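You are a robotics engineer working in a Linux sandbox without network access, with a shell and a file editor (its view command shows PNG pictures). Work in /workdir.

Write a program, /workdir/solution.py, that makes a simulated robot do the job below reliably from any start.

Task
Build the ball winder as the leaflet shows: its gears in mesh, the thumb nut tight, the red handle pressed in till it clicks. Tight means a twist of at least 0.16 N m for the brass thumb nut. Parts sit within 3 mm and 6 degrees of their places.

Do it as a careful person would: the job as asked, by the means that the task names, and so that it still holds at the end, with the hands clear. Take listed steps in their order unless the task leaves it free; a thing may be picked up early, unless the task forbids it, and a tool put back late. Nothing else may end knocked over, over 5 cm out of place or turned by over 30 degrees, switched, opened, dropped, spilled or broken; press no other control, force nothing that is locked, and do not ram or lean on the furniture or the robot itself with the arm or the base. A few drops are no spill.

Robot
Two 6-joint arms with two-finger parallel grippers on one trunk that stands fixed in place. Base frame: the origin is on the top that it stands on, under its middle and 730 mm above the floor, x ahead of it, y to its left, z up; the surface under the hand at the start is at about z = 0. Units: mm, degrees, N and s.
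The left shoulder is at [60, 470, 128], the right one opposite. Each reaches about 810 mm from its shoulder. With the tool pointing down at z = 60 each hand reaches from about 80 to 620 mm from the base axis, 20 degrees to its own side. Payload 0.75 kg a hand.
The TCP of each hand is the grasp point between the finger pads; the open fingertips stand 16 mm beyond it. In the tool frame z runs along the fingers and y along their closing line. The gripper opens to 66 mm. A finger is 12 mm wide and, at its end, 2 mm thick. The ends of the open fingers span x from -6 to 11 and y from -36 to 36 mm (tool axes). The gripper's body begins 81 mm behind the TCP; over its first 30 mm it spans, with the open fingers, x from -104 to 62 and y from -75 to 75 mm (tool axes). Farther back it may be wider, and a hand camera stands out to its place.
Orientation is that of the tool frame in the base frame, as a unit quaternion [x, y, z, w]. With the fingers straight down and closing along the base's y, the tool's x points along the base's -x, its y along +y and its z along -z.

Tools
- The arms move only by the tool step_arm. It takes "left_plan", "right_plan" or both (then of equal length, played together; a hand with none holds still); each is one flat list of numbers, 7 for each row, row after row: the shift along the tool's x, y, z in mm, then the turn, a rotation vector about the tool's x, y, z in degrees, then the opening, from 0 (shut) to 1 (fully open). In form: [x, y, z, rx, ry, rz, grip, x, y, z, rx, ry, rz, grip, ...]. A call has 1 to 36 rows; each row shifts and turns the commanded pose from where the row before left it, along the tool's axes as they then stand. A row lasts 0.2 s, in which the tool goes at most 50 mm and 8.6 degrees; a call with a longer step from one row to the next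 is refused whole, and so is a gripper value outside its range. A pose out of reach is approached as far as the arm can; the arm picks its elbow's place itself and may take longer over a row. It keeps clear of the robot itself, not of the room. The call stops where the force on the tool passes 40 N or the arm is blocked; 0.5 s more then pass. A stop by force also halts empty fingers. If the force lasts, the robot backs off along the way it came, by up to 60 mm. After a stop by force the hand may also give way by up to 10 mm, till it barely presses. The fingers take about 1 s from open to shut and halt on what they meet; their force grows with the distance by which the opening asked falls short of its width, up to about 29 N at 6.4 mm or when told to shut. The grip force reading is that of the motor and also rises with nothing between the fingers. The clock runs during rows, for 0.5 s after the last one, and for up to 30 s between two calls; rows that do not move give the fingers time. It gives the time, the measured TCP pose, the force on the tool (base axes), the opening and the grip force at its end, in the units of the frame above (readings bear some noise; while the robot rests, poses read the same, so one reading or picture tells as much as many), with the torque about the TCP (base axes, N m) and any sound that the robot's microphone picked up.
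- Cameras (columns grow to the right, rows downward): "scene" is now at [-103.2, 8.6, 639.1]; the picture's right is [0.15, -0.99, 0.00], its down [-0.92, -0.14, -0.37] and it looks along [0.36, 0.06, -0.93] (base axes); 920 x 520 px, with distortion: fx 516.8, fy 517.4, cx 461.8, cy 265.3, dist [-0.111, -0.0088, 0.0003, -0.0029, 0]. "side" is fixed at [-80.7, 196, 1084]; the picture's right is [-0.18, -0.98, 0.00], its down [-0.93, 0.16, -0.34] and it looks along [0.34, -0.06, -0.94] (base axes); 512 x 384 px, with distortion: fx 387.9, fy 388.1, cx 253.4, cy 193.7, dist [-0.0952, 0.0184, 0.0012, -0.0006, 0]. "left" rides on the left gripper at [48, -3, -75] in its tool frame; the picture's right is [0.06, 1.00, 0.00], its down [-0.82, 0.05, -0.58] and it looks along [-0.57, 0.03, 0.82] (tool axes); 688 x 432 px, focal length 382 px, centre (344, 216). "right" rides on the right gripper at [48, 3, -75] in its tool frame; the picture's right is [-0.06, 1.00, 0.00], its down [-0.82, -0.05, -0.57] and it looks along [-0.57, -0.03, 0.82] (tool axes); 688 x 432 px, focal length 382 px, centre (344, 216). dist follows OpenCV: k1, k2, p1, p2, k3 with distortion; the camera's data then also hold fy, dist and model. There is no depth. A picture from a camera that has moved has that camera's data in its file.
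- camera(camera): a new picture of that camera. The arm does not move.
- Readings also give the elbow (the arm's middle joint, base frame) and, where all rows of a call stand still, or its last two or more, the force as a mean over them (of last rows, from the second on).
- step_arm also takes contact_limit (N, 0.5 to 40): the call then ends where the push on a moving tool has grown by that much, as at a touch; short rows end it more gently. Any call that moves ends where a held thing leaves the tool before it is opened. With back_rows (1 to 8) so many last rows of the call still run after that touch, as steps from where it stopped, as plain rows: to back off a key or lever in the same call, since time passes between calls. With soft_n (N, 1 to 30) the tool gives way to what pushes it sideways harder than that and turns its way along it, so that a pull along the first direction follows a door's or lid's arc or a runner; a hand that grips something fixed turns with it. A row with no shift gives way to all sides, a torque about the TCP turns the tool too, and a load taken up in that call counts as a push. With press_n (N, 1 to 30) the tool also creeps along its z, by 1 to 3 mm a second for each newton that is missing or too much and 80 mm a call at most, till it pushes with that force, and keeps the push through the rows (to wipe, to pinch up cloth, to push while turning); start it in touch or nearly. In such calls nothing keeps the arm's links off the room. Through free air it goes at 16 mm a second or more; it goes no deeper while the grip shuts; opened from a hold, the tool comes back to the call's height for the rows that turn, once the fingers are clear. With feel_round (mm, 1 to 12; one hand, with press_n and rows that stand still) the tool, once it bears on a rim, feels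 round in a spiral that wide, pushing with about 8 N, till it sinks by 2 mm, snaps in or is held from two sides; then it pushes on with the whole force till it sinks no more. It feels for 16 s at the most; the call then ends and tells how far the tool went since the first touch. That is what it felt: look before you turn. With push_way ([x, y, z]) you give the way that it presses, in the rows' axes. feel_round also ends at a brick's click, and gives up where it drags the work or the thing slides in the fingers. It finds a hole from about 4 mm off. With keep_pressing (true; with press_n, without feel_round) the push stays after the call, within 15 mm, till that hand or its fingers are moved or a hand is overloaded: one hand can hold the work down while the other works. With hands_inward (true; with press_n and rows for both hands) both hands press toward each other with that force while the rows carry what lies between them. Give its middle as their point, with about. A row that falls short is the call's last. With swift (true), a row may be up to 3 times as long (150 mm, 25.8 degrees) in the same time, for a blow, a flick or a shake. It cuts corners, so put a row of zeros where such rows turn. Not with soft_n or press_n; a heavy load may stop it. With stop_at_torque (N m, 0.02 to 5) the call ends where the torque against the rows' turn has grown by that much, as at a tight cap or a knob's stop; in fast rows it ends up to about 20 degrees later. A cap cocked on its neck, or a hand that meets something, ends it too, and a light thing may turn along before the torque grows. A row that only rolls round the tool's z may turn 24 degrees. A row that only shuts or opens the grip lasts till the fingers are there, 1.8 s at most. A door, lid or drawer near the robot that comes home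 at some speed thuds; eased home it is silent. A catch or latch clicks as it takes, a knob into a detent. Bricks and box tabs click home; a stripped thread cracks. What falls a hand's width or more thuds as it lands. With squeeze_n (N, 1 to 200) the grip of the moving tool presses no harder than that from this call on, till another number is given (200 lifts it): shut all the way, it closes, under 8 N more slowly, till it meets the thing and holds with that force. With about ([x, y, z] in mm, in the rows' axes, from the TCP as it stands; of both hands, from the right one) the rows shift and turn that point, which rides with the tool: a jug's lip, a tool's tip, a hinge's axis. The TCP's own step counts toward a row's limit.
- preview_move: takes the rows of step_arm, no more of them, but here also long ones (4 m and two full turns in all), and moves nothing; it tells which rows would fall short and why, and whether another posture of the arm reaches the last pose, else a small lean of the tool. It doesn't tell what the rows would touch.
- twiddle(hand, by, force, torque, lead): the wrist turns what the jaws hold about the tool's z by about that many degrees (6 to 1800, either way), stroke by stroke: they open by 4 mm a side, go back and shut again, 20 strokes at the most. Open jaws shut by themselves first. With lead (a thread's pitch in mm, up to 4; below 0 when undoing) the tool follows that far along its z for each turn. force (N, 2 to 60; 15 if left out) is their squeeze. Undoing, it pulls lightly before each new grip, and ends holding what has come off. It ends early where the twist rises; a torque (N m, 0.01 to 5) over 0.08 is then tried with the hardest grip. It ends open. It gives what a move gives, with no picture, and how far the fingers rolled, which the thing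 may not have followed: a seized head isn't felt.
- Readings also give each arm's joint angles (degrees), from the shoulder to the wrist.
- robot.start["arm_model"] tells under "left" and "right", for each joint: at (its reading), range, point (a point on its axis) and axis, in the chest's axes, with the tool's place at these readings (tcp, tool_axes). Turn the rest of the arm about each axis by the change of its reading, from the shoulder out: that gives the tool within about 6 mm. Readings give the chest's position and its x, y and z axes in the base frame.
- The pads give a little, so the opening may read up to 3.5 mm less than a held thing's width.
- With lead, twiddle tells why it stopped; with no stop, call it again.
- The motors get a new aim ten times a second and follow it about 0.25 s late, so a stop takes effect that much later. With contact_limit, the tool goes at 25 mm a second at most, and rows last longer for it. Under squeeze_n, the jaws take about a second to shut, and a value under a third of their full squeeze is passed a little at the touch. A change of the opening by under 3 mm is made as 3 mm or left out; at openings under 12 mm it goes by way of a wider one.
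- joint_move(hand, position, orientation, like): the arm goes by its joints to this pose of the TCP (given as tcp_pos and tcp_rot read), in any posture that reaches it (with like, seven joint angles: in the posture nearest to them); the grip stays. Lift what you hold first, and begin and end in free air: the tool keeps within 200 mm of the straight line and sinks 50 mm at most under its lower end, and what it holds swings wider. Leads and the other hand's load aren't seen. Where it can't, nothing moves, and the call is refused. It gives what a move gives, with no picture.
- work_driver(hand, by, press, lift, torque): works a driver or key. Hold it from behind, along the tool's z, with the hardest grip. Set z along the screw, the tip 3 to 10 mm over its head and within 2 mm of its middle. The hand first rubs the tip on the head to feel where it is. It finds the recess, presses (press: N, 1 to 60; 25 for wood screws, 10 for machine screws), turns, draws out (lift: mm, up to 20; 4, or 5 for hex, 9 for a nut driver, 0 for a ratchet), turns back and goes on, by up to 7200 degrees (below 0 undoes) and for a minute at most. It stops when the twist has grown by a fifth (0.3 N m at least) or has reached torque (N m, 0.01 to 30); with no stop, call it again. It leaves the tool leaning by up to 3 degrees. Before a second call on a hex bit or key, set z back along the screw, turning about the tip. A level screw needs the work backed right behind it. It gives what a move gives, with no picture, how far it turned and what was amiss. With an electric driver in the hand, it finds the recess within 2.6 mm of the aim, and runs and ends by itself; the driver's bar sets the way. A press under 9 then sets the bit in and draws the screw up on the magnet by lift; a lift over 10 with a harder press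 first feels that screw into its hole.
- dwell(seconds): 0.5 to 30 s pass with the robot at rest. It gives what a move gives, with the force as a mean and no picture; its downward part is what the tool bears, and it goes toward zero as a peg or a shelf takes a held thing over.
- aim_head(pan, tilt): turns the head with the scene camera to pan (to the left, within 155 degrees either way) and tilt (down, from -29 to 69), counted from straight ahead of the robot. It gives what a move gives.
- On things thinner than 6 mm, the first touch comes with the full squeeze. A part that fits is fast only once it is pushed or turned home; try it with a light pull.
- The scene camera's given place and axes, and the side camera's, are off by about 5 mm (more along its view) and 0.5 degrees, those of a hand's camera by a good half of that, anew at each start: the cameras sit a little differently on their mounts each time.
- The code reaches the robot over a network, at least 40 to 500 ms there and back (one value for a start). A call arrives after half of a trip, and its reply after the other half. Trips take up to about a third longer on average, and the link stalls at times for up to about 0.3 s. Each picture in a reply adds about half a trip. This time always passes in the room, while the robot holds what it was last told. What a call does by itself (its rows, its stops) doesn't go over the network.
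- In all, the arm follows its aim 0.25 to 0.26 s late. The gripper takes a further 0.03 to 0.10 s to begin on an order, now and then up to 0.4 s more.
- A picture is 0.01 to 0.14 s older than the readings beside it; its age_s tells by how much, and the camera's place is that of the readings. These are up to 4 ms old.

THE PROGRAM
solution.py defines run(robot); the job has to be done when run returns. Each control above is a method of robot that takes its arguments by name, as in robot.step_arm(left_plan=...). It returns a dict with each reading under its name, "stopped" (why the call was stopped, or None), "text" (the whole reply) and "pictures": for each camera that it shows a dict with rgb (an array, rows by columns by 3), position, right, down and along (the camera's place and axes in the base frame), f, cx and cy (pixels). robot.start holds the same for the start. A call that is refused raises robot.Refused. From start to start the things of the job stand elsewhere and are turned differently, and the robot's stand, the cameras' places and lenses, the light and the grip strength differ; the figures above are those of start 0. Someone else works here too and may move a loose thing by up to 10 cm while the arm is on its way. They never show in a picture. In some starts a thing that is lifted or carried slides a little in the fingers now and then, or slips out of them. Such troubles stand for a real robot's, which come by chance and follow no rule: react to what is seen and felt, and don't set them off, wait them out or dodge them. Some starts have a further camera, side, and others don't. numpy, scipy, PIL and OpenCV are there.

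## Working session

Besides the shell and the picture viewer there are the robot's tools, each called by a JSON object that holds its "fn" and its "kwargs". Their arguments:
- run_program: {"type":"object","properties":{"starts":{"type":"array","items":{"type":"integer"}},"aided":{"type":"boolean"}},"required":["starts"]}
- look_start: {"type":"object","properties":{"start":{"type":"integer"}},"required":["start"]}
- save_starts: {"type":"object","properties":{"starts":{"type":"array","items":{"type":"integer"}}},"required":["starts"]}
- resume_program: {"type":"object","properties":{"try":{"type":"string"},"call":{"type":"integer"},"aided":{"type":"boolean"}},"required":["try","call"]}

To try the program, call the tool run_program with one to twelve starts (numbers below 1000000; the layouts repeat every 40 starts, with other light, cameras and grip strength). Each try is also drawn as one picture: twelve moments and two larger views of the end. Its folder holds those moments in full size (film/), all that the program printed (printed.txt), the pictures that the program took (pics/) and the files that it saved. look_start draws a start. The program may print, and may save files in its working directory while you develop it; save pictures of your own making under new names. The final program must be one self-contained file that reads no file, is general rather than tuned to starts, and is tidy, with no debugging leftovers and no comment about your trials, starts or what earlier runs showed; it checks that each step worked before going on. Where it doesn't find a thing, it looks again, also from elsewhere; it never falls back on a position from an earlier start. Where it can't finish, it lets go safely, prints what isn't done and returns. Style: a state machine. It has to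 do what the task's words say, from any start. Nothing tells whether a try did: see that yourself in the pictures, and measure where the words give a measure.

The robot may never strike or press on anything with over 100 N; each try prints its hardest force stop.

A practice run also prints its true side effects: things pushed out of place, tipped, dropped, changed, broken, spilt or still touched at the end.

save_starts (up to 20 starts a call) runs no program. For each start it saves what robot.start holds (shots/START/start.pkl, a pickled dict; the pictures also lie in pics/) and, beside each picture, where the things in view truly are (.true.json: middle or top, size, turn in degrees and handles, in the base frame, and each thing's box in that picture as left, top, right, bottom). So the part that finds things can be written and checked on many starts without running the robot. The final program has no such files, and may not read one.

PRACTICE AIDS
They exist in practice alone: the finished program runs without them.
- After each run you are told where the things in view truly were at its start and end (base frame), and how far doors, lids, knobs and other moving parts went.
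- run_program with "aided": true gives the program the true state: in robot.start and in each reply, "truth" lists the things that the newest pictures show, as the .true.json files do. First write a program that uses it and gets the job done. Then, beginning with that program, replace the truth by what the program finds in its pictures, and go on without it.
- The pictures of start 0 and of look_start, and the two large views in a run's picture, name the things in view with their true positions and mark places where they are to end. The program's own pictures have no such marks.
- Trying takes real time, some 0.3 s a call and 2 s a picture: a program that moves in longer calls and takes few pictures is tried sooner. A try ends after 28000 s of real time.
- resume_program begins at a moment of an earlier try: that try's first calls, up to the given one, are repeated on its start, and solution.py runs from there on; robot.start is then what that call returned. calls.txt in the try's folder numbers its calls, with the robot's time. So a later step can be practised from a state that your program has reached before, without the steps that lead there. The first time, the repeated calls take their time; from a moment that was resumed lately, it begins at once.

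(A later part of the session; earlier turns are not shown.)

```bash
cd /workdir; cat src/h_plans.py
```

```text
# ---------------------------------------------------------------- planning grasps and seats

# The fingers close on a part at height z of its axis, which then lies at (x, 0, depth) in the tool's frame.
# The hand leans on a peg so that its camera sees the peg's foot.
Hold = namedtuple("Hold", "z x depth width lean", defaults=[0])
TOP_HOLDS = {GEAR: Hold(19, 2, 11, 22), SPINDLE: Hold(108, 2, 0, 40), WHEEL: Hold(23, 2, 8, 28),
             NUT: Hold(9, 0, 11, 26.6), HANDLE: Hold(60, 2, 5, 18.3, -12), GUIDE: Hold(56, 2, 6, 13, -12)}
SIDE_HOLDS = {GEAR: [Hold(6, 3, 12.5, 54)], NUT: [Hold(8, 3, 13, 26.6)], WHEEL: [],
              SPINDLE: [Hold(62, 2, 3, 36), Hold(6, 3, 11.5, 37)],
              HANDLE: [Hold(25, 3, 11.5, 12), Hold(18, 3, 11.5, 12.4), Hold(33, 3, 11.5, 11.7), Hold(59, 3, 9, 18.3)],
              GUIDE: [Hold(27, 3, 11.5, 13), Hold(50, 3, 11.5, 13)]}
CLEAR_OPENING, NARROW_OPENING = 20.0, 11.0
# How much wider than a part the fingers come down, how far off its middle, and the cost of that.
STRADDLES = ((CLEAR_OPENING, 0, 0), (NARROW_OPENING, 0, 4.5), (NARROW_OPENING, 3, 10), (NARROW_OPENING, -3, 10))
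# The cost of setting a part down on the way, to take it anew.
RELAY = 40.0

# Where a part's foot ends, and how far above that it first meets its post or hole.
Seat = namedtuple("Seat", "place rise")
SEATS = {GEAR: Seat((0, GEAR_Y, WASHER_TOP), 21.3), SPINDLE: Seat((0, SPINDLE_Y, WASHER_TOP), 51.3),
         WHEEL: Seat((0, WHEEL_Y, WASHER_TOP), 43.8), NUT: Seat((0, WHEEL_Y, 70.2), 11.8),
         HANDLE: Seat((-CRANK_RADIUS, WHEEL_Y, WASHER_TOP + 1.6), 10.5), GUIDE: Seat((0, GUIDE_Y, 21.0), 16.0)}
GUIDE_STAND = frame((105, 245, 11))

Grasp = namedtuple("Grasp", "hand pose hold opening")


def grasp_pose(pose, hold, spin, lean):
    """The tool on a part: lean turns it about its closing line, from along the part's axis."""
    return (pose @ frame(hold.z * UP, (0, 0, spin)) @ frame(turn=(0, hold.lean + lean, 0))
            @ np.diag([-1.0, 1, -1, 1]) @ frame((-hold.x, 0, -hold.depth)))


def tilt_of(tool):
    return angle_between(tool[:3, 2], -UP)


def crowding(poses, width, solids):
    """A cost for each pose of the tool that grows as it comes near the solids, the ground or the backdrop."""
    fingers, body = hand_points(width)

    def least(points, things):
        return gaps(things, np.vstack([carry(pose, points) for pose in poses])).reshape(len(poses), -1).min(1)

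    def short(gap, wanted):
        return np.maximum(wanted - gap, 0)

    nearest = least(fingers, solids)
    return (short(nearest, 6) ** 2 + 20 * short(nearest, 1.5) ** 2 + 8 * short(least(fingers, [BOARD, TABLE]), 1.5) ** 2
            + short(least(body, solids + [BOARD, TABLE]), 20) ** 2 / 8
            + short(least(np.vstack([fingers, body]), [BACKDROP]), 10) / 2)


def strain(hand, poses):
    """A cost for reaching all these poses; infinite if one is out of reach."""
    cost = 0.0
    for pose in poses:
        joints = hand.chain.posture(hand.bench.kit @ pose)
        if joints is None:
            return np.inf
        stretch = max(70 - joints[2], 0) / 4 + max(50 - joints[2], 0) ** 2 / 8
        cost = max(cost, stretch + max(abs(joints[5]) - 120, 0) / 8 + (joints[5] / 90) ** 2)
    return cost


def cheapest(options, extra):
    """The option of least cost and that cost, of (cost, option) pairs; extra(option) adds to each."""
    best, least = None, np.inf
    for cost, option in sorted(options, key=lambda pair: pair[0]):
        if cost >= least:
            break
        cost += extra(option)
        if cost < least:
            best, least = option, cost
    return best, least


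def seat_of(bench, part):
    """The place of a part's foot in the finished winder."""
    if part is HANDLE:
        return carry(bench.poses[WHEEL], (CRANK_RADIUS, 0, 0)) * (1, 1, 0) + SEATS[part].place[2] * UP
    return np.array(SEATS[part].place, float)


def mounts_of(bench, part):
    """The upright poses in which a part may stand on its post or in its hole."""
    if part is HANDLE and WHEEL not in bench.poses:
        return []
    return [shifted(stance, seat_of(bench, part) + height * UP)
            for height in np.arange(0, SEATS[part].rise - 2, 6) for stance in stances(part, [0])]


def is_mounted(bench, part, pose):
    """Whether the part has entered its post or hole."""
    x, y, z = pose[:3, 3] - seat_of(bench, part)
    return np.hypot(x, y) < 4 and -6 < z < SEATS[part].rise - 1 and pose[2, 2] > 0.97


def plan_seat(bench, hand, part, held, step=20):
    """The pose in which a part held like this is best seated, and its cost."""
    seats = [frame(seat_of(bench, part), (0, 0, spin)) for spin in range(0, 360, 180 if part is GUIDE else step)]
    tools = [seat @ inverse(held) for seat in seats]
    solids = [solid for solid in bench.obstacles(but=part) if gaps([solid], seats[0][None, :3, 3] + UP)[0] > 0]
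    costs = crowding(tools, TOP_HOLDS[part].width + CLEAR_OPENING, solids) + tilt_of(tools[0]) ** 2 / 40
    # The camera finds more of the kit's edges when it looks away from the robot.
    costs += [1 + tool[0, 0] for tool in tools]
    if part is GUIDE:
        costs[1] += 15

    def reaching(seat):
        tool = seat @ inverse(held)
        upright = [grasp_pose(seat, TOP_HOLDS[part], bearing(-tool[:3, 0]) - bearing(seat[:3, 0]), 0)] * (part is NUT)
        return strain(hand, [tool, shifted(tool, (SEATS[part].rise + 25) * UP)] + upright)

    return cheapest(zip(costs, seats), reaching)


def seat_costs(bench, part):
    """For each hand, the cost of seating a part that it holds from the top."""
    held = inverse(grasp_pose(np.eye(4), TOP_HOLDS[part], 0, 0))
    return {hand: plan_seat(bench, hand, part, held, 45)[1] for hand in bench.hands}


def grasp_options(part, pose):
    """Tool poses that close across the part's axis and point about down, each with its hold and lean."""
    up = pose[2, :3]
    level = bearing(up) if up[2] < 0.9995 else 0.0
    for spin in (0, 180) if part is GUIDE and up[2] > 0.9 else level + np.arange(0, 360, 15):
        plumb = bearing((up[2], up @ heading(spin)))
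        leans = [(TOP_HOLDS[part], 0.0)]
        leans += [(hold, wrap(plumb + more)) for hold in SIDE_HOLDS[part] for more in (0, 12, -12, 25, -25, 36, -36, 44, -44)
                  if 50 < abs(wrap(plumb + more)) < (180 if hold.z < 10 else 125)]
        if 10 < abs(plumb) < 60:
            leans += [(TOP_HOLDS[part], share * plumb) for share in (0.35, 0.7, 1)]
        for hold, lean in leans:
            tool = grasp_pose(pose, hold, spin, lean)
            if tilt_of(tool) < 45:
                yield tool, hold, lean


def apart(a, b):
    """How unlike two poses are, a degree counting as a millimetre."""
    return np.linalg.norm(twist_of(inverse(a) @ b))


def plan_grasp(bench, part, failed=(), before=None):
    """The best way to take a part with its seat in mind, unlike the failed grasps and like the one before."""
    pose, solids, seating = bench.poses[part], bench.obstacles(but=part), seat_costs(bench, part)
    options = []
    for middle, hold, lean in grasp_options(part, pose):
        for room, side, cost in STRADDLES:
            tool, opening = middle @ frame((0, side, 0)), min(hold.width + room, FULL_OPENING)
            cost += crowding([tool, backed(tool, 25)], opening, solids).max() + tilt_of(tool) ** 2 / 60
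            cost += abs(lean) / 4 if hold is TOP_HOLDS[part] else SIDE_HOLDS[part].index(hold) + 2 * max(abs(lean) - 125, 0)
            cost += sum(max(16 - apart(grasp.pose, tool), 0) for grasp in failed)
            for hand in bench.hands:
                change = 0 if before is None else apart(before.pose, tool) / 4 + 20 * (hand is not before.hand)
                options.append((cost + change, Grasp(hand, tool, hold, opening)))

    def onward(grasp):
        cost, held = strain(grasp.hand, [grasp.pose, backed(grasp.pose, 50)]), inverse(grasp.pose) @ pose
        if cost == np.inf:
            return cost
        if grasp.hold is not TOP_HOLDS[part]:
            return cost + min(seating[bench.other(grasp.hand)] + takeovers(part, held)[0][0], RELAY)
        plain = part is not GUIDE and held[2, 2] < -0.999
        return cost + min(seating[grasp.hand] if plain else plan_seat(bench, grasp.hand, part, held, 45)[1], RELAY)

    grasp, cost = cheapest(options, onward)
    if cost > 200:
        raise Setback(f"there is no way to grasp the {part.name}")
    return grasp


def takeovers(part, held):
    """The other hand's grasps from the top on a part held like this, in the part's frame; the cheapest first."""
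    hold = TOP_HOLDS[part]
    spins = (0, 180) if part is GUIDE else bearing(held[1, :2]) + np.arange(0, 360, 45)
    tools = [grasp_pose(np.eye(4), hold, spin, 0) for spin in spins]
    between = hold.z - carry(inverse(held), (3, 0, 11))[2] if part.height > 50 else -np.inf
    gap = [min(between + 2, *(hand_gap(held @ backed(tool, distance), 40) for distance in (0, 25, 50))) for tool in tools]
    return sorted(((max(26 - least, 0) ** 2 / 4, tool) for least, tool in zip(gap, tools)), key=lambda pair: pair[0])


def plan_meeting(bench, giver):
    """Where in the air the giver should hold its part, and the other hand's grasp on it from the top; or None."""
    part, taker = giver.load, bench.other(giver)
    hold, solids, options = TOP_HOLDS[part], bench.obstacles(), []
    place = carry(inverse(bench.kit), (215, 0, 0)) + (0, -15, 165 + part.radius)
    grasps = [(cost, tool) for cost, tool in takeovers(part, giver.held) if cost < 30]
    for way in np.sign(taker.chain.points[0, 1]) * 90 + np.array([0, 25, -25, 50, -50]):
        for tilt in (45, 30, 60):
            for spin in range(0, 360, 20):
                pose = frame(place, way * UP) @ frame(turn=(0, tilt, 0)) @ frame(-hold.z / 2 * UP, spin * UP)
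                offer = pose @ inverse(giver.held)
                if tilt_of(offer) < 70:
                    options += [(cost + (tilt_of(offer) ** 2 + tilt ** 2) / 200, (offer, pose @ tool)) for cost, tool in grasps]
    meeting, _ = cheapest(options, lambda pair: crowding(pair, 40, solids).sum() + strain(giver, [pair[0], backed(pair[0], 60)])
                          + strain(taker, [pair[1], backed(pair[1], 70)]))
    return meeting and (meeting[0], Grasp(taker, meeting[1], hold, hold.width + CLEAR_OPENING + 6))


def plan_rest(bench, hand):
    """The tool's pose that sets its load down on a free place of the mat, turned towards standing or lying."""
    part, solids, options = hand.load, bench.obstacles(), []
    plumb = hand_pose((0, 0, 0), 0)
    axis = (plumb @ hand.held)[:3, 2]
    needed = turn_of(swing(axis, UP if axis[2] > 0.5 or part.height < 50 else axis * (1, 1, 0)))
    middle = carry(inverse(bench.kit), (0, 0, 0))[1]
    for tilt in np.unique(np.minimum((20, 30, 37, 45), np.linalg.norm(needed))):
        tool = frame(turn=tilt * unit(needed)) @ plumb
        for x, y, yaw in product((95, 110, 125), range(-200, 201, 25), range(0, 360, 45)):
            pose = frame(turn=yaw * UP) @ tool @ hand.held
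            pose = part.resting(shifted(pose, (x, middle + y, 0) - carry(pose, part.middle)))
            hull = carry(pose, part.hull)
            room = min(gaps(solids, hull).min(), gaps([TABLE], hull).min() + 200 * (np.ptp(ground(hull)) == 0))
            options.append((max(30 - room, 0) ** 2 / 8 + abs(y) / 5 - 2 * tilt, pose @ inverse(hand.held)))
    width = hand.width + CLEAR_OPENING
    tool, _ = cheapest(options, lambda pose: crowding([pose], width, solids)[0] + strain(hand, [pose, backed(pose, 50)]))
    if tool is None:
        raise Setback(f"there is no place to set the {part.name} down")
    return tool


def views_of(bench, place):
    """Hands and poses from which their cameras see a place from near by; the nearer hand first."""
    points, solids = np.vstack(hand_points(FULL_OPENING)), bench.obstacles()
    for hand in sorted(bench.hands, key=lambda hand: np.linalg.norm(hand.shoulder - place)):
        for turn in (0, 70, -70):
            yaw = bearing(place - hand.shoulder) + turn
            views = [hand_pose(place * (1, 1, 0) + level * UP - 0.45 * (level - place[2] - 32) * heading(yaw), yaw)
                     for level in (130, 165, 200)]
            clear = [view for view in views if gaps(solids + [BACKDROP], carry(view, points)).min() > 22]
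            yield from [(hand, view) for view in clear if hand.joints_for(view) is not None][:1]


def roll_range(bench, hand):
    """The least and the most that the tool can be rolled, within the wrist's range and clear of things."""
    solids = [solid for solid in bench.obstacles() if gaps([solid], carry(hand.pose, [20 * UP]))[0] > 15]
    ends = []
    for sense in (-1, 1):
        angles = sense * np.arange(0, 330, 10)
        costs = crowding([hand.pose @ frame(turn=angle * UP) for angle in angles], hand.width + 12, solids)
        free = ((np.abs(hand.rolled + angles) < 160) & (costs < max(6, costs[0] + 3)))[1:]
        ends.append(hand.rolled + angles[np.argmin(np.r_[free, False])])
    return ends
```

```bash
cd /workdir; cat src/i_job.py
```

```text
# ---------------------------------------------------------------- the job

HEAD_VIEWS = ((0, 67), (14, 62), (-14, 62))
MOST_SETBACKS, MOST_GRASPS = 9, 16
# The turns at which a gear is tried, which together span more than one of its teeth.
MESH_TURNS = {GEAR: (0, 0), SPINDLE: np.arange(-20, 25, 4), WHEEL: (0, 1.5, -1.5, 3, -3, 4.5, -4.5, 6)}
MESHED_BELOW = 6.5
# Where a part's foot may truly be, round the place at which it seems to be.
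MISSES = np.mgrid[-6:6.1:0.5, -6:6.1:0.5, :1].reshape(3, -1).T


class Job:
    """The state machine: each state is a method that does one step and returns the next state."""

    def __init__(self, robot):
        self.bench = Bench(robot)
        self.todo = list(PARTS)
        self.setbacks = self.grasps = self.lag = 0
        self.calibrated, self.failed, self.touches = [], [], []
        self.grasp = self.seat = self.nut_height = self.stroke = None

    @property
    def part(self):
        return self.todo[0]

    @property
    def hand(self):
        return self.grasp.hand

    @property
    def height(self):
        """How far the held part's foot is above its seat."""
        return (self.hand.pose @ self.hand.held)[2, 3] - self.seat[2, 3]

    @property
    def clicked(self):
        return "snap" in self.bench.heard or "click" in self.bench.heard

    def run(self, state=None):
        state = state or self.find_winder
        while state:
            try:
                state = state()
            except Setback as setback:
                print(f"Setback: {setback}.")
                self.setbacks += 1
                state = self.recover if self.setbacks <= MOST_SETBACKS and self.bench.placed else self.give_up

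    # -- finding out where things are

    def find_winder(self):
        bench = self.bench
        for hand in bench.hands:
            x, _, z = hand.read[:3, 3]
            hand.glide(shifted(hand.read, (min(240 - x, 0), 0, max(250 - z, 0))), bench.parking(hand))
        for pan, tilt in HEAD_VIEWS:
            bench.call("aim_head", pan=pan, tilt=tilt)
            kit = find_kit(Shot(bench.picture("scene")))
            if kit is not None:
                bench.kit, bench.placed = kit, True
                return self.survey
        raise Setback("the winder's base does not show")

    def survey(self):
        """Looks from the head for all the parts that are still to be fitted."""
        bench = self.bench
        for hand in bench.hands:
            bench.park(hand)
        for part in self.todo:
            bench.poses.pop(part, None)
        for pan, tilt in HEAD_VIEWS:
            shot = bench.overview(pan, tilt)
            grey = None if shot is None else mat_grey(shot, FIXTURES + bench.standing())
            if grey is not None:
                for part in self.todo:
                    if part not in bench.poses:
                        self.locate(part, shot, grey)
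            if self.part in bench.poses:
                return self.search if self.setbacks else self.choose
        return self.search

    def locate(self, part, shot, grey, last=None, least=0.4):
        """Notes where a part is if the picture shows it this well, and tells whether it does."""
        bench = self.bench
        mounts = [bench.board @ GUIDE_STAND] * (part is GUIDE) + mounts_of(bench, part) * (part is self.part and self.grasps > 0)
        seen = find_part(part, shot, grey, FIXTURES + bench.standing(but=part), last, mounts)
        if seen.quality > least:
            bench.poses[part] = seen.pose
        return seen.quality > least

    def search(self):
        """Looks for the next part with the hands' cameras: where it seemed to be, and in doubt all over the board."""
        bench, part = self.bench, self.part
        last = bench.poses.get(part)
        views = [] if last is None else list(views_of(bench, carry(last, part.middle)))[self.setbacks % 2:][:2]
        for y in (230, 80, -80, -230) if last is None or self.setbacks % 4 == 0 else ():
            views += [next(views_of(bench, np.array([x, y, 0.0])), None) for x in (-30, 70, 170)]
        for hand, view in filter(None, views):
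            bench.park(bench.other(hand))
            self.calibrate(hand)
            hand.opening = FULL_OPENING
            bench.travel(hand, view)
            shot = hand.look()
            if self.locate(part, shot, hand.grey, last, 0.67 if part is GUIDE else 0.47):
                return self.choose
        if last is None:
            raise Setback(f"the {part.name} is nowhere to be seen")
        return self.choose

    def choose(self):
        """Picks the hand and the grasp for the next part."""
        self.grasps += 1
        if self.grasps > MOST_GRASPS:
            return self.give_up
        bench, part = self.bench, self.part
        self.grasp = plan_grasp(bench, part, self.failed)
        bench.park(bench.other(self.hand))
        self.calibrate(self.hand)
        return self.approach

    def calibrate(self, hand):
        """Teaches a hand, from three views of the base, where it and its camera truly are."""
        if hand in self.calibrated:
            return
        level, mounts = 165 if SPINDLE in self.todo else 190, []
        hand.opening = FULL_OPENING
        for x, y, yaw in ((0, 75, -80), (0, 30, -10), (20, 10, -140)):
            self.bench.travel(hand, hand_pose((x, hand.sense * y, level), hand.sense * yaw))
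            if not mounts or mounts[-1].quality < 0.5:
                mounts.append(hand.find_mount())
                hand.mount = max(mounts, key=lambda sighting: sighting.quality).pose
            hand.look()
        self.calibrated.append(hand)

    def inspect(self, hand, part):
        """Looks at a fitted part from near by, to know how its teeth, its hole or its loop stand."""
        bench, level = self.bench, 175 if hand.load else 150
        if part is GEAR:
            views = [hand_pose((0, WHEEL_Y + 10, 125), 90), hand_pose((0, WHEEL_Y + 35, 125), 90, 15)]
        elif part is WHEEL:
            views = [hand_pose((0, WHEEL_Y, level) - 32 * heading(yaw), yaw) for yaw in (-90 * hand.sense, 0, -150 * hand.sense)]
        else:
            views = [hand_pose((0, GUIDE_Y, 125) + 18 * heading(yaw), yaw, -15) for yaw in (0, 90)]
        if part is not GUIDE and not hand.load:
            hand.opening = FULL_OPENING
        for view in views:
            if hand.joints_for(view) is None:
                continue
            bench.travel(hand, view)
            shot, solids, mounts = hand.look(), bench.standing(but=part) + bench.loads() + POSTS, mounts_of(bench, part)
            if part is GUIDE:
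                seen = match_loop(mounts[0], shot, solids + FIXTURES)
            else:
                seen = match_near(part, mounts[:3], shot, solids, 2, (0.7, 0.7, 0.5, 0.5, 0.5, 8))
            if part is WHEEL and seen.quality > 0.35:
                seen = find_crank_hole(seen.pose, shot, solids)
            if seen.quality > 0.25:
                bench.poses[part] = seen.pose
                return True
        return False

    # -- taking a part

    def approach(self):
        """Comes down over the part in two steps, looking at it at each."""
        bench, hand, part = self.bench, self.hand, self.part
        for distance in (55, 22):
            hand.opening, before = self.grasp.opening, self.grasp
            if distance > 22:
                bench.travel(hand, backed(before.pose, distance))
            else:
                hand.glide(backed(before.pose, distance))
                hand.settle(backed(before.pose, distance), across=2, along=4, tries=2)
            shot, pose = hand.look(), bench.poses[part]
            seen = match_lying(part, pose, shot, FIXTURES + bench.standing(but=part))
            bench.poses[part] = seen.pose
            faint = part is GUIDE and (pose[2, 2] < 0.7 or is_mounted(bench, part, pose))
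            found = seen.quality > (0.25 if faint else 0.55)
            found = found or self.locate(part, shot, hand.grey, pose, max(seen.quality, 0.4))
            if not found and seen.quality < 0.4:
                raise Setback(f"the {part.name} is not where it was")
            self.grasp = plan_grasp(bench, part, self.failed, before)
            change = twist_of(inverse(before.pose) @ self.grasp.pose)
            if self.hand is not hand or np.linalg.norm(change[:3]) > distance / 2 or np.linalg.norm(change[3:]) > distance:
                hand.back_off(max(55 - distance, 10))
                return self.choose
        return self.take

    def take(self):
        bench, hand, part = self.bench, self.hand, self.part
        hand.opening = self.grasp.opening
        self.failed.append(self.grasp)
        hand.glide(backed(self.grasp.pose, 22))
        if hand.glide(self.grasp.pose, step=8):
            raise Setback(f"the fingers met something at the {part.name}")
        hand.settle(self.grasp.pose, across=1.2, along=1.6)
        pose = bench.poses[part]
        self.close(self.grasp, pose)
        del bench.poses[part]
        if is_mounted(bench, part, pose):
            self.failed.pop()
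            spin = bearing(pose[:3, 0])
            self.seat = frame(seat_of(bench, part), (spin - wrap(spin, 180) * (part is GUIDE)) * UP)
            return self.fitting
        hand.glide(shifted(hand.pose, 30 * UP), step=12)
        self.check_load(hand)
        self.failed.pop()
        return self.route

    def close(self, grasp, pose):
        hand = grasp.hand
        hand.open(0)
        if not 0.92 * grasp.hold.width - 4 < hand.width < grasp.hold.width + 3:
            raise Setback(f"the fingers missed the {self.part.name}")
        hand.load, hand.held = self.part, inverse(hand.pose) @ pose
        hand.held[1, 3] -= carry(hand.held, grasp.hold.z * UP)[1]

    def pivoted(self, held, angle):
        """A part's pose in the fingers after it has turned about the line on which they pinch it."""
        pinch = carry(held, self.grasp.hold.z * UP)
        return frame(pinch, (0, angle, 0)) @ shifted(held, -pinch)

    def check_load(self, hand):
        """Measures how the part lies in the fingers, in which it may have slid or turned."""
        part = hand.load
        if not hand.holds:
            raise Setback(f"the {part.name} slipped out")
        shot = hand.look()
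        pivots = [self.pivoted(hand.held, angle) for angle in (0, -50, -25, -12, 12, 25, 50)]
        turned = [hand.pose @ held @ frame(turn=spin * UP) for held in pivots for spin in part.spins][1:]
        seen = match_again(part, hand.pose @ hand.held, turned, shot, FIXTURES + self.bench.standing(), 6,
                           (2, 0.7, 2, 1.5, 4, 4), hand.pose[:3, :3])
        held = inverse(hand.pose) @ seen.pose
        # The guide's plain shaft shows less well in the fingers than it did before they closed.
        telling = part is not GUIDE or self.setbacks or np.linalg.norm((held - hand.held)[:3, 3]) > 3.5
        if seen.quality > 0.3 and telling:
            hand.held = held
        elif part is not GUIDE and self.grasp.hold is TOP_HOLDS[part]:
            raise Setback(f"the {part.name} does not show in the fingers")
        return shot

    def route(self):
        """Decides whether the held part goes to its seat, to the other hand or back on the mat."""
        bench, hand, part = self.bench, self.hand, self.part
        if self.grasp.hold is not TOP_HOLDS[part]:
            passes = takeovers(part, hand.held)[0][0] < 30 and seat_costs(bench, part)[bench.other(hand)] < RELAY
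            return self.hand_over if passes else self.set_down
        self.seat, cost = plan_seat(bench, hand, part, hand.held)
        self.touches = []
        return self.aiming if cost < RELAY else self.set_down

    def hand_over(self):
        """Passes a part that is held by its side to the other hand, which takes it from the top."""
        bench, giver, part = self.bench, self.hand, self.part
        meeting = plan_meeting(bench, giver)
        if meeting is None:
            return self.set_down
        offer, grasp = meeting
        taker, seen_as = grasp.hand, inverse(offer @ giver.held) @ grasp.pose
        self.calibrate(taker)
        bench.park(taker)
        bench.travel(giver, offer)
        self.check_load(giver)
        pose, taker.opening = giver.pose @ giver.held, grasp.opening
        bench.travel(taker, backed(pose @ seen_as, 70))
        for distance in (45, 22):
            taker.glide(backed(pose @ seen_as, distance))
            taker.settle(backed(pose @ seen_as, distance), across=2, along=4, tries=2)
            seen = match_again(part, pose, [], taker.look(), bench.beside(taker), 12, (4, 4, 4, 3, 3, 3))
            pose = seen.pose if seen.quality > 0.35 else pose
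        if seen.quality <= 0.35 or not giver.holds:
            raise Setback(f"the {taker.side} hand does not see the {part.name}")
        taker.glide(pose @ seen_as, step=8)
        taker.settle(pose @ seen_as, across=1.0, along=2)
        self.close(grasp, pose)
        self.grasp, giver.load = grasp, None
        giver.open(giver.width + CLEAR_OPENING + 6)
        giver.back_off(60)
        giver.glide(shifted(giver.pose, (0, 70 * giver.sense, 0)))
        bench.park(giver)
        self.check_load(taker)
        return self.route

    def set_down(self):
        bench, hand = self.bench, self.hand
        tool = plan_rest(bench, hand)
        bench.travel(hand, shifted(tool, 25 * UP))
        hand.glide(shifted(tool, -UP), step=8)
        hand.settle(shifted(tool, -UP), across=3, along=2, tries=2)
        self.let_go()
        return self.survey

    def let_go(self):
        hand, part = self.hand, self.part
        self.bench.poses[part], hand.load = hand.pose @ hand.held, None
        hand.release(CLEAR_OPENING)
        hand.back_off(45)

    # -- fitting a part

    @property
    def aiming(self):
        return self.sight if self.part in PEGS else self.align

    @property
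    def fitting(self):
        return {NUT: self.screw, HANDLE: self.press, GUIDE: self.press}.get(self.part, self.lower)

    def tool_at(self, height, turn=0.0):
        return self.seat @ frame(height * UP, turn * UP) @ inverse(self.hand.held)

    def move_to(self, height, turn=0.0, step=4.0):
        """Sends the part to a height over its seat. The arm is soft: the more it lags, the harder it presses."""
        self.hand.glide(self.tool_at(height, turn), step=step)
        self.lag += self.height - height

    def sink(self, height, turn=0.0):
        """Lowers the part in small steps to a height, unless it is held up before."""
        while self.height > height and self.lag < 4.5:
            self.move_to(self.height - 3, turn, 1.5)

    def hover(self, height, turn=0.0):
        """Takes the push off the part and brings it to a height."""
        self.move_to(height + max(self.lag, 0), turn, 7)
        self.lag = 0

    def align(self):
        """Brings a gear or the nut over its post."""
        bench, hand, rise = self.bench, self.hand, SEATS[self.part].rise
        if self.part is WHEEL:
            self.seat = meshed(self.seat, bench.poses[GEAR])
        bench.travel(hand, self.tool_at(rise + 22))
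        self.check_load(hand)
        hand.glide(self.tool_at(rise + 12), step=8)
        self.check_load(hand)
        return self.enter

    def sight(self):
        """Holds a peg beside its hole, where one picture shows them both."""
        bench, hand = self.bench, self.hand
        for height in (12, 9):
            views = [self.tool_at(SEATS[self.part].rise + height) @ frame((0, side, 0)) for side in (16, -16)]
            view = max(views, key=lambda view: gaps(bench.standing(), carry(view @ hand.held, [25 * UP]))[0])
            bench.travel(hand, shifted(view, 6 * UP))
            hand.glide(view, step=8)
            shot = self.check_load(hand)
            if self.part is GUIDE or self.follow_hole(shot):
                return self.enter
        self.inspect(hand, WHEEL)
        raise Setback("the handle's hole is not where it was")

    def follow_hole(self, shot):
        """Keeps the handle's seat on its hole, which turns with the wheel; tells whether that shows near by."""
        bench = self.bench
        pose, solids = bench.poses[WHEEL], bench.standing(but=WHEEL) + bench.loads()
        guesses = [pose @ frame(turn=angle * UP) for angle in (0, -4, 4)]
        seen = find_crank_hole(match_near(WHEEL, guesses, shot, solids, 2, (1, 1, 0.5, 0.5, 0.5, 4)).pose, shot, solids)
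        if seen.quality > 0:
            bench.poses[WHEEL] = seen.pose
            self.seat[:3, 3] = seat_of(bench, HANDLE)
        return seen.quality > 0 and angle_between(seen.pose[:3, 0], pose[:3, 0]) < 18

    def enter(self):
        """Starts the part on its post or in its hole by a light touch, at the likeliest place that is left."""
        hand, part, held, rise = self.hand, self.part, self.hand.held, SEATS[self.part].rise
        odds = np.exp(-np.linalg.norm(MISSES @ held[:2, :3].T / (1.6, 1.1), axis=1))
        for touch in self.touches:
            odds *= 1 - 0.8 * np.exp(-(np.linalg.norm(MISSES + touch, axis=1) / 1.7) ** 4)
        hand.held = held @ frame(MISSES[np.argmax(odds)])
        self.bench.heard, self.lag = "", 0
        self.hover(rise + 7)
        self.sink(rise - 4.5)
        if self.height > rise - 3 and hand.holds:
            self.touches.append((inverse(self.seat) @ hand.pose @ held)[:3, 3] * (1, 1, 0))
            self.hover(rise + 10)
            hand.held = held
            if len(self.touches) < 6 + 2 * self.setbacks:
                return self.aiming
        elif part not in PEGS:
            self.check_load(hand)
        if not hand.holds or self.height > rise - 2 or not is_mounted(self.bench, part, hand.pose @ hand.held):
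            raise Setback(f"the {part.name} does not go in")
        return self.fitting

    def lower(self):
        """Lets a gear down its post; where its teeth land on its neighbour's, it is lifted and turned a little."""
        self.lag = 0
        for turn in MESH_TURNS[self.part]:
            self.hover(min(self.height, WHEEL_FACE + 2), turn)
            self.sink(3, turn)
            for wiggle in (2.5, -2.5):
                if self.height > MESHED_BELOW:
                    self.move_to(self.height, turn + wiggle)
                    self.sink(3, turn + wiggle)
            if self.height < MESHED_BELOW:
                break
            self.hover(WHEEL_FACE + 3, turn)
        else:
            raise Setback(f"the {self.part.name} does not mesh")
        if self.height > 0:
            self.move_to(-1, turn)
        self.check_load(self.hand)
        if self.height > 4:
            raise Setback(f"the {self.part.name} does not go down its post")
        return self.release

    def screw(self):
        """Runs the nut down, stroke by stroke, until it bears."""
        hand, self.nut_height = self.hand, self.height
        if tilt_of(hand.pose) > 4 or np.linalg.norm(hand.held[:2, 3]) > 2.5:
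            self.regrip(hand.rolled)
        self.stroke = roll_range(self.bench, hand)
        for count in range(20):
            angle = self.stroke[1] - hand.rolled
            stopped = hand.roll(angle, 8 if self.nut_height < 3.5 else 20, stop_at_torque=0.12)
            bears = stopped or hand.value("torque")[2] > 0.17
            self.regrip(self.stroke[0], None if bears or count % 2 == 0 else angle)
            if bears and self.nut_height < 3.5:
                return self.tighten
        raise Setback("the thumb nut does not run down")

    def regrip(self, rolled, turned=None):
        """Lets the nut go, rolls the hand back and takes it again: as much lower as it was turned, or where it shows."""
        bench, hand = self.bench, self.hand
        hand.load = None
        hand.open(self.grasp.hold.width + 12)
        hand.roll(rolled - hand.rolled, 22)
        if turned is None:
            pose = shifted(self.seat, self.nut_height * UP)
            seen = match_again(NUT, pose, [], hand.look(), FIXTURES + bench.standing(), 4, (0.5, 0.5, 3, 1, 1, 1))
            if seen.quality < 0.25:
                raise Setback("the thumb nut does not show on its post")
            self.nut_height = seen.pose[2, 3] - self.seat[2, 3]
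        else:
            self.nut_height = max(self.nut_height - NUT_PITCH * turned / 360, 0)
        pose = frame(self.seat[:3, 3] + self.nut_height * UP)
        tool = grasp_pose(pose, self.grasp.hold, bearing(-hand.pose[:3, 0]), 0)
        hand.settle(shifted(tool, -0.5 * UP), across=1.3, along=2, tries=4)
        self.close(self.grasp, pose)

    def tighten(self):
        """Twists the nut in small steps until the wrist feels enough, its own friction allowed for."""
        hand, best = self.hand, 0.0
        for _ in range(4):
            for _ in range(12):
                hand.roll(5, 2.6)
                best = max(best, hand.value("torque")[2])
                if best > TIGHT_TWIST + 0.17:
                    return self.release
            self.regrip(self.stroke[0])
        if best < TIGHT_TWIST + 0.09:
            raise Setback("the thumb nut does not come tight")
        return self.release

    def press(self):
        """Pushes the guide home, or the handle until it clicks."""
        hand, part = self.hand, self.part
        hand.glide(self.tool_at(0), step=4)
        for force in (10, 16, 22, 28, 30):
            if self.clicked or (part is GUIDE and force > 10 and self.height < 1):
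                break
            hand.push(force, 8, push_way=(-hand.pose[2, :3]).tolist())
        hand.push(1, 6)
        if self.height > SEATS[part].rise - 6 and not (part is HANDLE and self.clicked):
            raise Setback(f"the {part.name} does not go home")
        if part is HANDLE and not self.clicked and self.setbacks < 5:
            self.let_go()
            raise Setback("the handle did not click")
        return self.release

    def release(self):
        self.let_go()
        return self.verify

    def verify(self):
        """Looks whether the part stayed in its seat, and notes what the next part needs."""
        bench, hand, part = self.bench, self.hand, self.part
        shot, solids, pose = hand.look(), FIXTURES + POSTS + bench.standing(but=part), bench.poses[part]
        home, *higher = (shifted(pose, (self.seat[2, 3] + height - pose[2, 3]) * UP) for height in (0, 6, 12))
        seen = match_again(part.body, home, higher, shot, solids, 4, (1, 1, 4, 2, 2, 4))
        proud = part is not NUT and seen.pose[2, 3] > self.seat[2, 3] + 6
        if seen.quality < 0.25 or proud or not is_mounted(bench, part, seen.pose):
            raise Setback(f"the {part.name} is not in its seat")
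        if part is GUIDE and self.grasps < 8 and self.inspect(hand, GUIDE):
            if abs(wrap(bearing(bench.poses[GUIDE][:3, 0]), 180)) > 3.5:
                return self.choose
        bench.poses[part] = frame(self.seat[:3, 3], bearing(seen.pose[:3, 0]) * UP)
        del self.todo[0]
        self.setbacks, self.grasps, self.failed = 0, 0, []
        if part in (SPINDLE, NUT):
            self.inspect(hand, GEAR if part is SPINDLE else WHEEL)
        return self.survey if self.todo else self.finish

    # -- setbacks and ends

    def recover(self):
        """Frees the hands; a part that is still held is tried again, or set down to be taken anew."""
        bench = self.bench
        for hand in bench.hands:
            if not hand.holds:
                hand.load = None
                if not bench.parked(hand):
                    hand.open(max(hand.opening, hand.width + NARROW_OPENING))
                    hand.back_off(45)
        if not any(hand.load for hand in bench.hands):
            return self.survey if self.todo else self.finish
        hand, part = self.hand, self.part
        pose = hand.pose @ hand.held
        if part is NUT and is_mounted(bench, part, pose):
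            self.let_go()
            return self.survey
        above = pose[:3, 3] - seat_of(bench, part)
        if np.hypot(above[0], above[1]) < 15:
            hand.glide(shifted(hand.pose, max(SEATS[part].rise + 18 - above[2], 0) * UP), step=8)
        bench.park(bench.other(hand))
        bench.overview(*HEAD_VIEWS[0])
        if self.setbacks % 3 == 0 and not (part in PEGS and self.grasp.hold is TOP_HOLDS[part]):
            return self.set_down
        self.check_load(hand)
        return self.route

    def give_up(self):
        """Puts down what is held, takes the hands away and tells what is left undone."""
        for hand in self.bench.hands:
            with suppress(Setback):
                if hand.holds:
                    self.let_go() if is_mounted(self.bench, self.part, hand.pose @ hand.held) else self.set_down()
            with suppress(Setback):
                hand.open(max(hand.opening, hand.width + NARROW_OPENING))
                self.bench.park(hand)
        print("Not done:", ", ".join(part.name for part in self.todo) or "taking the hands away")

    def finish(self):
        for hand in self.bench.hands:
            self.bench.park(hand)
        print("The ball winder is built.")


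def meshed(wheel, gear):
    """The wheel's pose turned by less than half a tooth so that its teeth fall between the gear's."""
    towards = bearing(gear[:3, 3] - wheel[:3, 3])
    tooth = (bearing(gear[:3, 0]) - towards - 180) * GEAR.teeth / 360
    spin = towards + (0.5 - tooth) * 360 / WHEEL.teeth
    return wheel @ frame(turn=wrap(spin - bearing(wheel[:3, 0]), 360 / WHEEL.teeth) * UP)


def run(robot):
    Job(robot).run()
```

```bash
cd /workdir; ls; ls dev; cat dev/build.sh dev/base.py dev/dbg.py dev/faults.py; cat solution.py; cat dev/sum.sh dev/tr.sh dev/off.py dev/ed.py dev/show.py
```

```text
__pycache__
dev
pics
runs
shots
solution.py
src
start0
view
__pycache__
an_col.py
an_drift.py
an_fr.py
an_fr2.py
an_fr3.py
an_hyst.py
an_leaf.py
an_reach.py
an_reach2.py
an_tau.py
an_tau2.py
an_tau3.py
base.py
build.sh
cal_finger.py
cal_kit.py
cal_lathe.py
cal_prof.py
cal_ring.py
calls.py
collect.py
crop.py
dbg.py
ed.py
explib.py
faults.py
kin.py
kit.pkl
lay.py
mont.py
mounts.pkl
off.py
show.py
src_016
src_019
src_024
src_026
sum.sh
t1.py
t2.py
t3.py
t4.py
t5.py
t6.py
t7.py
t_drop.py
t_flip.py
t_j3.py
t_loop.py
t_plan.py
t_scene.py
t_slide.py
t_true.py
ticket
tr.sh
true26.pkl
zoom.py
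#!/bin/bash
# build.sh final | dev
cd /workdir
if [ "$1" = final ]; then
python3 - <<'P'
import glob
parts=[open(f).read().strip('\n') for f in sorted(glob.glob('/workdir/src/*.py'))]
s='\n\n\n'.join(parts)+'\n'
s=s.replace("    def run(self, state=None):\n        state = state or self.find_winder\n","    def run(self):\n        state = self.find_winder\n")
open('/workdir/solution.py','w').write(s)
P
else
cat > solution.py <<P
exec(open('/workdir/dev/base.py').read()); exec(open('/workdir/dev/dbg.py').read())
def run(robot): dev_run(robot${2:+,$2})
P
fi
python3 -m py_compile solution.py && wc solution.py
import numpy as np, cv2, pickle, sys, json, glob, time, os
from scipy.optimize import least_squares
np.set_printoptions(precision=2,suppress=True,linewidth=200)
sys.path.insert(0,'/workdir/dev')
from mont import mont
from crop import crop
for _f in sorted(glob.glob('/workdir/src/*.py')): exec(compile(open(_f).read(),_f,'exec'))
def tcp(r,h):
    T=np.eye(4); T[:3,:3]=Rotation.from_quat(r[h+'_tcp_rot']).as_matrix(); T[:3,3]=r[h+'_tcp_pos']; return T
def draw(rgb,shot,outl,col=(0,255,0),s=1,rad=14):
    im=rgb
    uv=shot.project(outl[:,:3])
    for u,v in uv:
        if -50<u<2000 and -50<v<2000: cv2.circle(im,(int(((u+.5)*s-.5)*16),int(((v+.5)*s-.5)*16)),rad,col,-1,cv2.LINE_AA,4)
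    return im
def big(rgb,s=1,gamma=.75):
    return cv2.resize((255*(rgb/255.)**gamma).astype(np.uint8),None,fx=s,fy=s,interpolation=cv2.INTER_CUBIC)
def start(i): return pickle.load(open(f'/workdir/shots/{i}/start.pkl','rb'))
def truth(i): return {x['name']:x for f in glob.glob(f'/workdir/shots/{i}/pics/*.true.json') for x in json.load(open(f))['things']}
TN={'small gear':'small gear','crank wheel':'crank wheel','thumb nut':'brass thumb nut','spindle':'yarn spindle','handle':'crank handle','yarn guide':'yarn guide'}
# instrumentation for development runs (exec'd after the sources)
import traceback, functools
LOG=[]; PICS=[]; _tf=open('trace.txt','w'); NCALL=[0]; CHECK={}; T0=time.time(); DEPTH=[0]
def say(*a): print(*a,file=_tf,flush=True)
_call=Bench.call; _pic=Bench.picture; _look=Hand.look
def call(self,name,**k):
    r=_call(self,name,**k); NCALL[0]+=1
    LOG.append((name,k,{a:b for a,b in r.items() if a not in('pictures',)},NCALL[0]))
    extra=[l for l in r['text'].split('\n') if not l.startswith(('t:','left_','right_','left joints','right joints','chest','head','truth','stops so far'))]
    if extra or r['stopped']: say(f'   [{NCALL[0]} t={r["t"]}]',name,{a:b for a,b in k.items() if 'plan' not in a},' / '.join(extra)[:400])
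    return r
def picture(self,cam):
    r=self.robot.camera(camera=cam); NCALL[0]+=1; p=r['pictures'][cam]
    PICS.append(dict(cam=cam,pic=p,r={a:b for a,b in self.reading.items() if a not in('pictures','text')},truth=r.get('truth'),call=NCALL[0],poses={q.name:T for q,T in self.poses.items()},kit=self.kit,board=self.board,fits=[])); return p
def look(self):
    before=self.pose; s=_look(self); PICS[-1].update(pose=s.pose,mount=self.mount,anchored=s.anchored,load=self.load and self.load.name,held=self.held,tool=self.pose,blocked=s.blocked)
    d=twist_of(inverse(before)@self.pose)
    say(f'   [{NCALL[0]}] pic {len(PICS)-1} {self.side[0]} {"" if s.anchored else "LOOSE"} d={np.linalg.norm(d[:3]):.1f}/{np.linalg.norm(d[3:]):.1f} at',self.pose[:3,3].round(1),'w',self.width); return s
_over=Bench.overview
def overview(self,*a,**k):
    s=_over(self,*a,**k)
    if s is not None: PICS[-1].update(pose=s.pose,board=self.board)
    say(f'   [{NCALL[0]}] pic {len(PICS)-1} overview',s is not None,twist_of(inverse(self.board))[[0,1,5]].round(1)); return s
Bench.call=call; Bench.picture=picture; Hand.look=look; Bench.overview=overview
def note(part,s,tag=''):
    if s.pose is None: say('     ',tag,part.name,'none'); return
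    PICS[-1]['fits'].append((part.name,s.pose,s.quality))
    say('     ',tag,part.name,'q%.2f'%s.quality,s.pose[:3,3].round(1),'tilt %.1f'%angle_between(s.pose[:3,2],UP),'yaw %.1f'%bearing(s.pose[:3,0]))
def _noting(name,partof):
    f=globals()[name]
    def g(*a,**k):
        DEPTH[0]+=1
        try: s=f(*a,**k)
        finally: DEPTH[0]-=1
        if not DEPTH[0]: note(partof(a),s,name[:9])
        return s
    globals()[name]=g
_noting('match_near',lambda a:a[0]); _noting('match_again',lambda a:a[0]); _noting('match_lying',lambda a:a[0]); _noting('match_loop',lambda a:GUIDE); _noting('find_part',lambda a:a[0]); _noting('find_crank_hole',lambda a:WHEEL)
_glide=Hand.glide; VERBOSE=[False]
def glide(self,*t,**k):
    s=_glide(self,*t,**k)
    if VERBOSE[0] or STATE[0] in('enter','lower','press'):
        pt=self.held[:3,3] if self.load else np.zeros(3)
        say(f'   [{NCALL[0]}] glide to',carry(t[-1],pt).round(1),'miss',(carry(self.pose,pt)-carry(t[-1],pt)).round(1),(t[-1][:3,:3]@turn_of(inverse(t[-1])@self.pose)).round(1),'F',self.value('force'))
    return s
Hand.glide=glide
_roll=Hand.roll
def roll(self,a,*x,**k):
    s=_roll(self,a,*x,**k)
    if a>0 or a>-100: say(f'   [{NCALL[0]}] roll {a:.0f} Tz',self.value('torque')[2],'j6',self.joints[5].round(),'F',self.value('force'))
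    return s
Hand.roll=roll
_push=Hand.push
def push(self,*x,**k):
    _push(self,*x,**k); say(f'   [{NCALL[0]}] push',x,k,'tcp',self.pose[:3,3].round(1),'tilt %.1f'%tilt_of(self.pose),'F',self.value('force'),'T',self.value('torque'))
Hand.push=push
_settle=Hand.settle
def settle(self,T,**k):
    n=NCALL[0]; _settle(self,T,**k)
    say(f'   [{NCALL[0]}] settle {NCALL[0]-n}x',twist_of(inverse(T)@self.pose)[:3].round(1),'F',self.value('force'))
Hand.settle=settle
STATE=['']
def freeze(job):
    def enc(v):
        if isinstance(v,Part): return ('@part',v.name)
        if isinstance(v,Hand): return ('@hand',v.side)
        if isinstance(v,Hold): return ('@hold',tuple(v))
        if isinstance(v,Grasp): return ('@grasp',[enc(x) for x in v])
        if isinstance(v,list): return [enc(x) for x in v]
        if isinstance(v,dict): return ('@dict',[(enc(a),enc(b)) for a,b in v.items()])
        return v
    b=job.bench
    return pickle.dumps(dict(job=enc({k:v for k,v in vars(job).items() if k!='bench'}),kit=b.kit,board=b.board,poses=enc(b.poses),start=START[0],
        hands=[(enc({k:v for k,v in vars(h).items() if k not in('bench','chain','drift')}),{k:v for k,v in vars(h.drift).items() if k!='chain'}) for h in b.hands]))
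def thaw(job,blob):
    b=job.bench; d=pickle.loads(blob); holds=list(TOP_HOLDS.values())+sum(SIDE_HOLDS.values(),[])
    def dec(v):
        if isinstance(v,tuple) and len(v)==2 and isinstance(v[0],str):
            if v[0]=='@part': return [p for p in PARTS if p.name==v[1]][0]
            if v[0]=='@hand': return getattr(b,v[1])
            if v[0]=='@hold': return min(holds,key=lambda h:np.abs(np.array(h)[:4]-v[1][:4]).sum())
            if v[0]=='@grasp': return Grasp(*[dec(x) for x in v[1]])
            if v[0]=='@dict': return {dec(a):dec(c) for a,c in v[1]}
        if isinstance(v,list): return [dec(x) for x in v]
        return v
    vars(job).update(dec(d['job'])); b.kit=d['kit']; b.board=d.get('board',np.eye(4)); b.placed=True; b.poses=dec(d['poses'])
    for h,(a,c) in zip(b.hands,d['hands']): vars(h).update(dec(a)); vars(h.drift).update(c)
START=[None]; STOP=[None]
def _state(name):
    f=getattr(Job,name)
    @functools.wraps(f)
    def g(self):
        if STOP[0] and STOP[0](self,name): raise KeyboardInterrupt
        STATE[0]=name; CHECK[(NCALL[0],name)]=freeze(self)
        say(f'== {name} [{NCALL[0]}] t={self.bench.reading["t"]} real={time.time()-T0:.0f}',self.todo[0].name if self.todo else '',self.grasp.hand.side if self.grasp else '')
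        try: return f(self)
        except Setback as e: say('   SETBACK',e); raise
    setattr(Job,name,g)
import inspect
for _n,_f in list(vars(Job).items()):
    if inspect.isfunction(_f) and not _n.startswith('_') and _n not in('run','let_go','regrip') and _f.__code__.co_argcount==1: _state(_n)
def save():
    for p in PICS: p['pic']=dict(p['pic'],rgb=cv2.imencode('.jpg',p['pic']['rgb'],[cv2.IMWRITE_JPEG_QUALITY,96 if len(PICS)<170 else 90,cv2.IMWRITE_JPEG_SAMPLING_FACTOR,cv2.IMWRITE_JPEG_SAMPLING_FACTOR_444])[1]); p.pop('blocked',None)
    pickle.dump(dict(log=LOG,pics=PICS,check=CHECK),open('log.pkl','wb'))
def dev_run(robot,resume=None,then=None):
    try:
        if resume:
            run_,call_,name=resume; blob=pickle.load(open(glob.glob(f'/workdir/runs/{run_}*/log.pkl')[0],'rb'))['check'][(call_,name)]
            START[0]=pickle.loads(blob)['start']
            class R:
                start=START[0]; Refused=robot.Refused
                def camera(s,camera): return dict(pictures={camera:START[0]['pictures'][camera]})
            job=Job(R()); job.bench.robot=robot; job.bench.reading=robot.start; thaw(job,blob); NCALL[0]=call_; del PICS[:]
            if then: then(job)
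            else: job.run(getattr(job,name))
        else:
            START[0]=dict(robot.start,pictures={k:dict(v,rgb=v['rgb'][:8,:8]) for k,v in robot.start['pictures'].items()})
            Job(robot).run()
    except KeyboardInterrupt: pass
    except Exception: say(traceback.format_exc()); print(traceback.format_exc()[-600:])
    finally: save()
# practice only: imitates a slip of chosen parts on their way, and leaves the program to cope
import fcntl
def ticket():
    with open('/workdir/dev/ticket','a+') as f:
        fcntl.flock(f,fcntl.LOCK_EX); f.seek(0); n=len(f.read()); f.write('x')
    return n
def inject(names):
    left=set(names); rng=np.random.default_rng(); _travel=Bench.travel; print('FAULTS',names); say('FAULTS',names)
    def travel(self,hand,target,step=28.):
        if hand.load and hand.load.name[:2] in left and STATE[0] in('align','sight','hand_over') and (STATE[0]!='hand_over' or rng.random()<.5):
            left.discard(hand.load.name[:2]); here=hand.pose; share=rng.uniform(.0,1.)
            mid=here.copy(); mid[:2,3]+=share*(target[:2,3]-here[:2,3]); mid[2,3]=max(here[2,3],target[2,3]) if share>.15 else here[2,3]
            if hand.joints_for(mid) is None: mid=target
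            _travel(self,hand,mid); say('   DROP',hand.load.name,'share %.2f'%share); hand.open(hand.width+10); hand.glide(shifted(hand.pose,12*UP)); hand.open(0)
            raise Setback('imitated slip')
        return _travel(self,hand,target,step)
    Bench.travel=travel
    _finish=Job.finish
    def finish(self):
        r=_finish(self); self.bench.overview(*HEAD_VIEWS[0]); return r
    Job.finish=finish
exec(open('/workdir/dev/base.py').read()); exec(open('/workdir/dev/dbg.py').read()); exec(open('/workdir/dev/faults.py').read())
def run(robot):
    sets=[('sm','ya'),('sp','ha'),('cr','ya'),('th','ya'),('sp','th'),('sm','ha')]
    try: k=ticket()
    except Exception as e: print(e); k=np.random.default_rng().integers(6)
    inject(sets[k%6]); dev_run(robot)
#!/bin/bash
# sum.sh RUN : one line of states per try
for d in /workdir/runs/$1*; do echo "# $(basename $d) $(grep '^==' $d/trace.txt | tail -1)"; 
awk '/^==/{ if($2=="choose"){printf "\n  %s%s:",$6,$3} else if($2!="route"&&$2!="release"&&$2!="survey"&&$2!="find_winder") printf " %s",substr($2,1,4) substr($3,2,length($3)-2)} /SETBACK/{sub(/ *SETBACK/,""); printf " !!%s!!",$0} /LOOSE/{printf "~"} /heard/{n=split($0,a,"heard: "); printf " <%s>",a[2]} /Traceback/{printf " CRASH"} END{print ""}' $d/trace.txt; done
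#!/bin/bash
# tr.sh RUNPREFIX [from-pattern] : compact trace
f=$(ls -d /workdir/runs/$1* | tail -1)/trace.txt
sed -n "/${2:-.}/,\$p" $f | grep -v "{} stops so far: [0-9]*, the hardest at [0-9]* N$" | sed 's/match_nea //; s/match_aga //; s/; the commanded pose is now the measured one//; s/  */ /g; s/\[ /[/g' | cut -c1-${3:-200}
import sys,os; _a=sys.argv; sys.argv=sys.argv[:1]
exec(open('/workdir/dev/zoom.py').read()); sys.argv=_a
os.makedirs('/tmp/off',exist_ok=True); os.chdir('/tmp/off')
exec(open('/workdir/dev/dbg.py').read())
def revive(run,call,name,at=None):
    """The job as it stood when a state began, with the readings of call `at`."""
    d=pickle.load(open(glob.glob(f'/workdir/runs/{run}*/log.pkl')[0],'rb')); blob=d['check'][(call,name)]
    START[0]=pickle.loads(blob)['start']
    class R:
        start=START[0]; Refused=RuntimeError
        def camera(s,camera): return dict(pictures={camera:START[0]['pictures'][camera]})
    job=Job(R()); thaw(job,blob)
    job.bench.reading=[r for n,k,r,c in d['log'] if c<=(at or call)][-1]
    return job
def sub(p,a,b):
    p='/workdir/'+p; s=open(p).read(); assert s.count(a)==1,(p,a,s.count(a)); open(p,'w').write(s.replace(a,b))
def between(p,a,b,new):
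    p='/workdir/'+p; s=open(p).read(); assert s.count(a)==1,(p,a,s.count(a)); i=s.index(a); j=s.index(b,i+1) if b else len(s); open(p,'w').write(s[:i]+new+s[j:])
exec(open('/workdir/dev/base.py').read())
run=sorted(glob.glob(f'/workdir/runs/{sys.argv[1]}*'))[-1]
P=pickle.load(open(run+'/log.pkl','rb'))['pics']; BY={p.name:p for p in PARTS}; ims=[]; idx=list(eval(sys.argv[2]))
for i in idx:
    v=P[i]; v['pic']['rgb']=cv2.imdecode(v['pic']['rgb'],1) if v['pic']['rgb'].ndim<3 else v['pic']['rgb']; S=Shot(v['pic']); im=big(v['pic']['rgb'])
    if 'pose' in v:
        S.pose=v['pose']; back=inverse(S.pose)
        if v['cam']!='scene': S.blocked=finger_cover(S,v['mount'],v['r'][v['cam']+'_grip_width'])
        sol=[s for n,T,q in v['fits'] for s in placed(T,BY[n].solids)]+[s for n,T in v['poses'].items() for s in placed(T,BY[n].solids)]
        e=moved(back,kit_edges(np.vstack([BASE_OUTLINE,moved(v.get("board",np.eye(4)),BOARD_OUTLINE)]),S.pose[:3,3],sol)); draw(im,S,e[S.sees(e[:,:3])],(255,0,255))
        for n,T,q in v['fits']:
            e=moved(back@T,part_edges(BY[n],S.pose[:3,3],T,FIXTURES)); draw(im,S,e[S.sees(e[:,:3])])
    ims.append(im if v['cam']!='scene' else cv2.resize(im,(688,389),interpolation=cv2.INTER_AREA))
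mont(ims,int(sys.argv[3]) if len(sys.argv)>3 else 3,float(sys.argv[4]) if len(sys.argv)>4 else 1.0,labels=[f"{i} {P[i]['cam']}" for i in idx])
```

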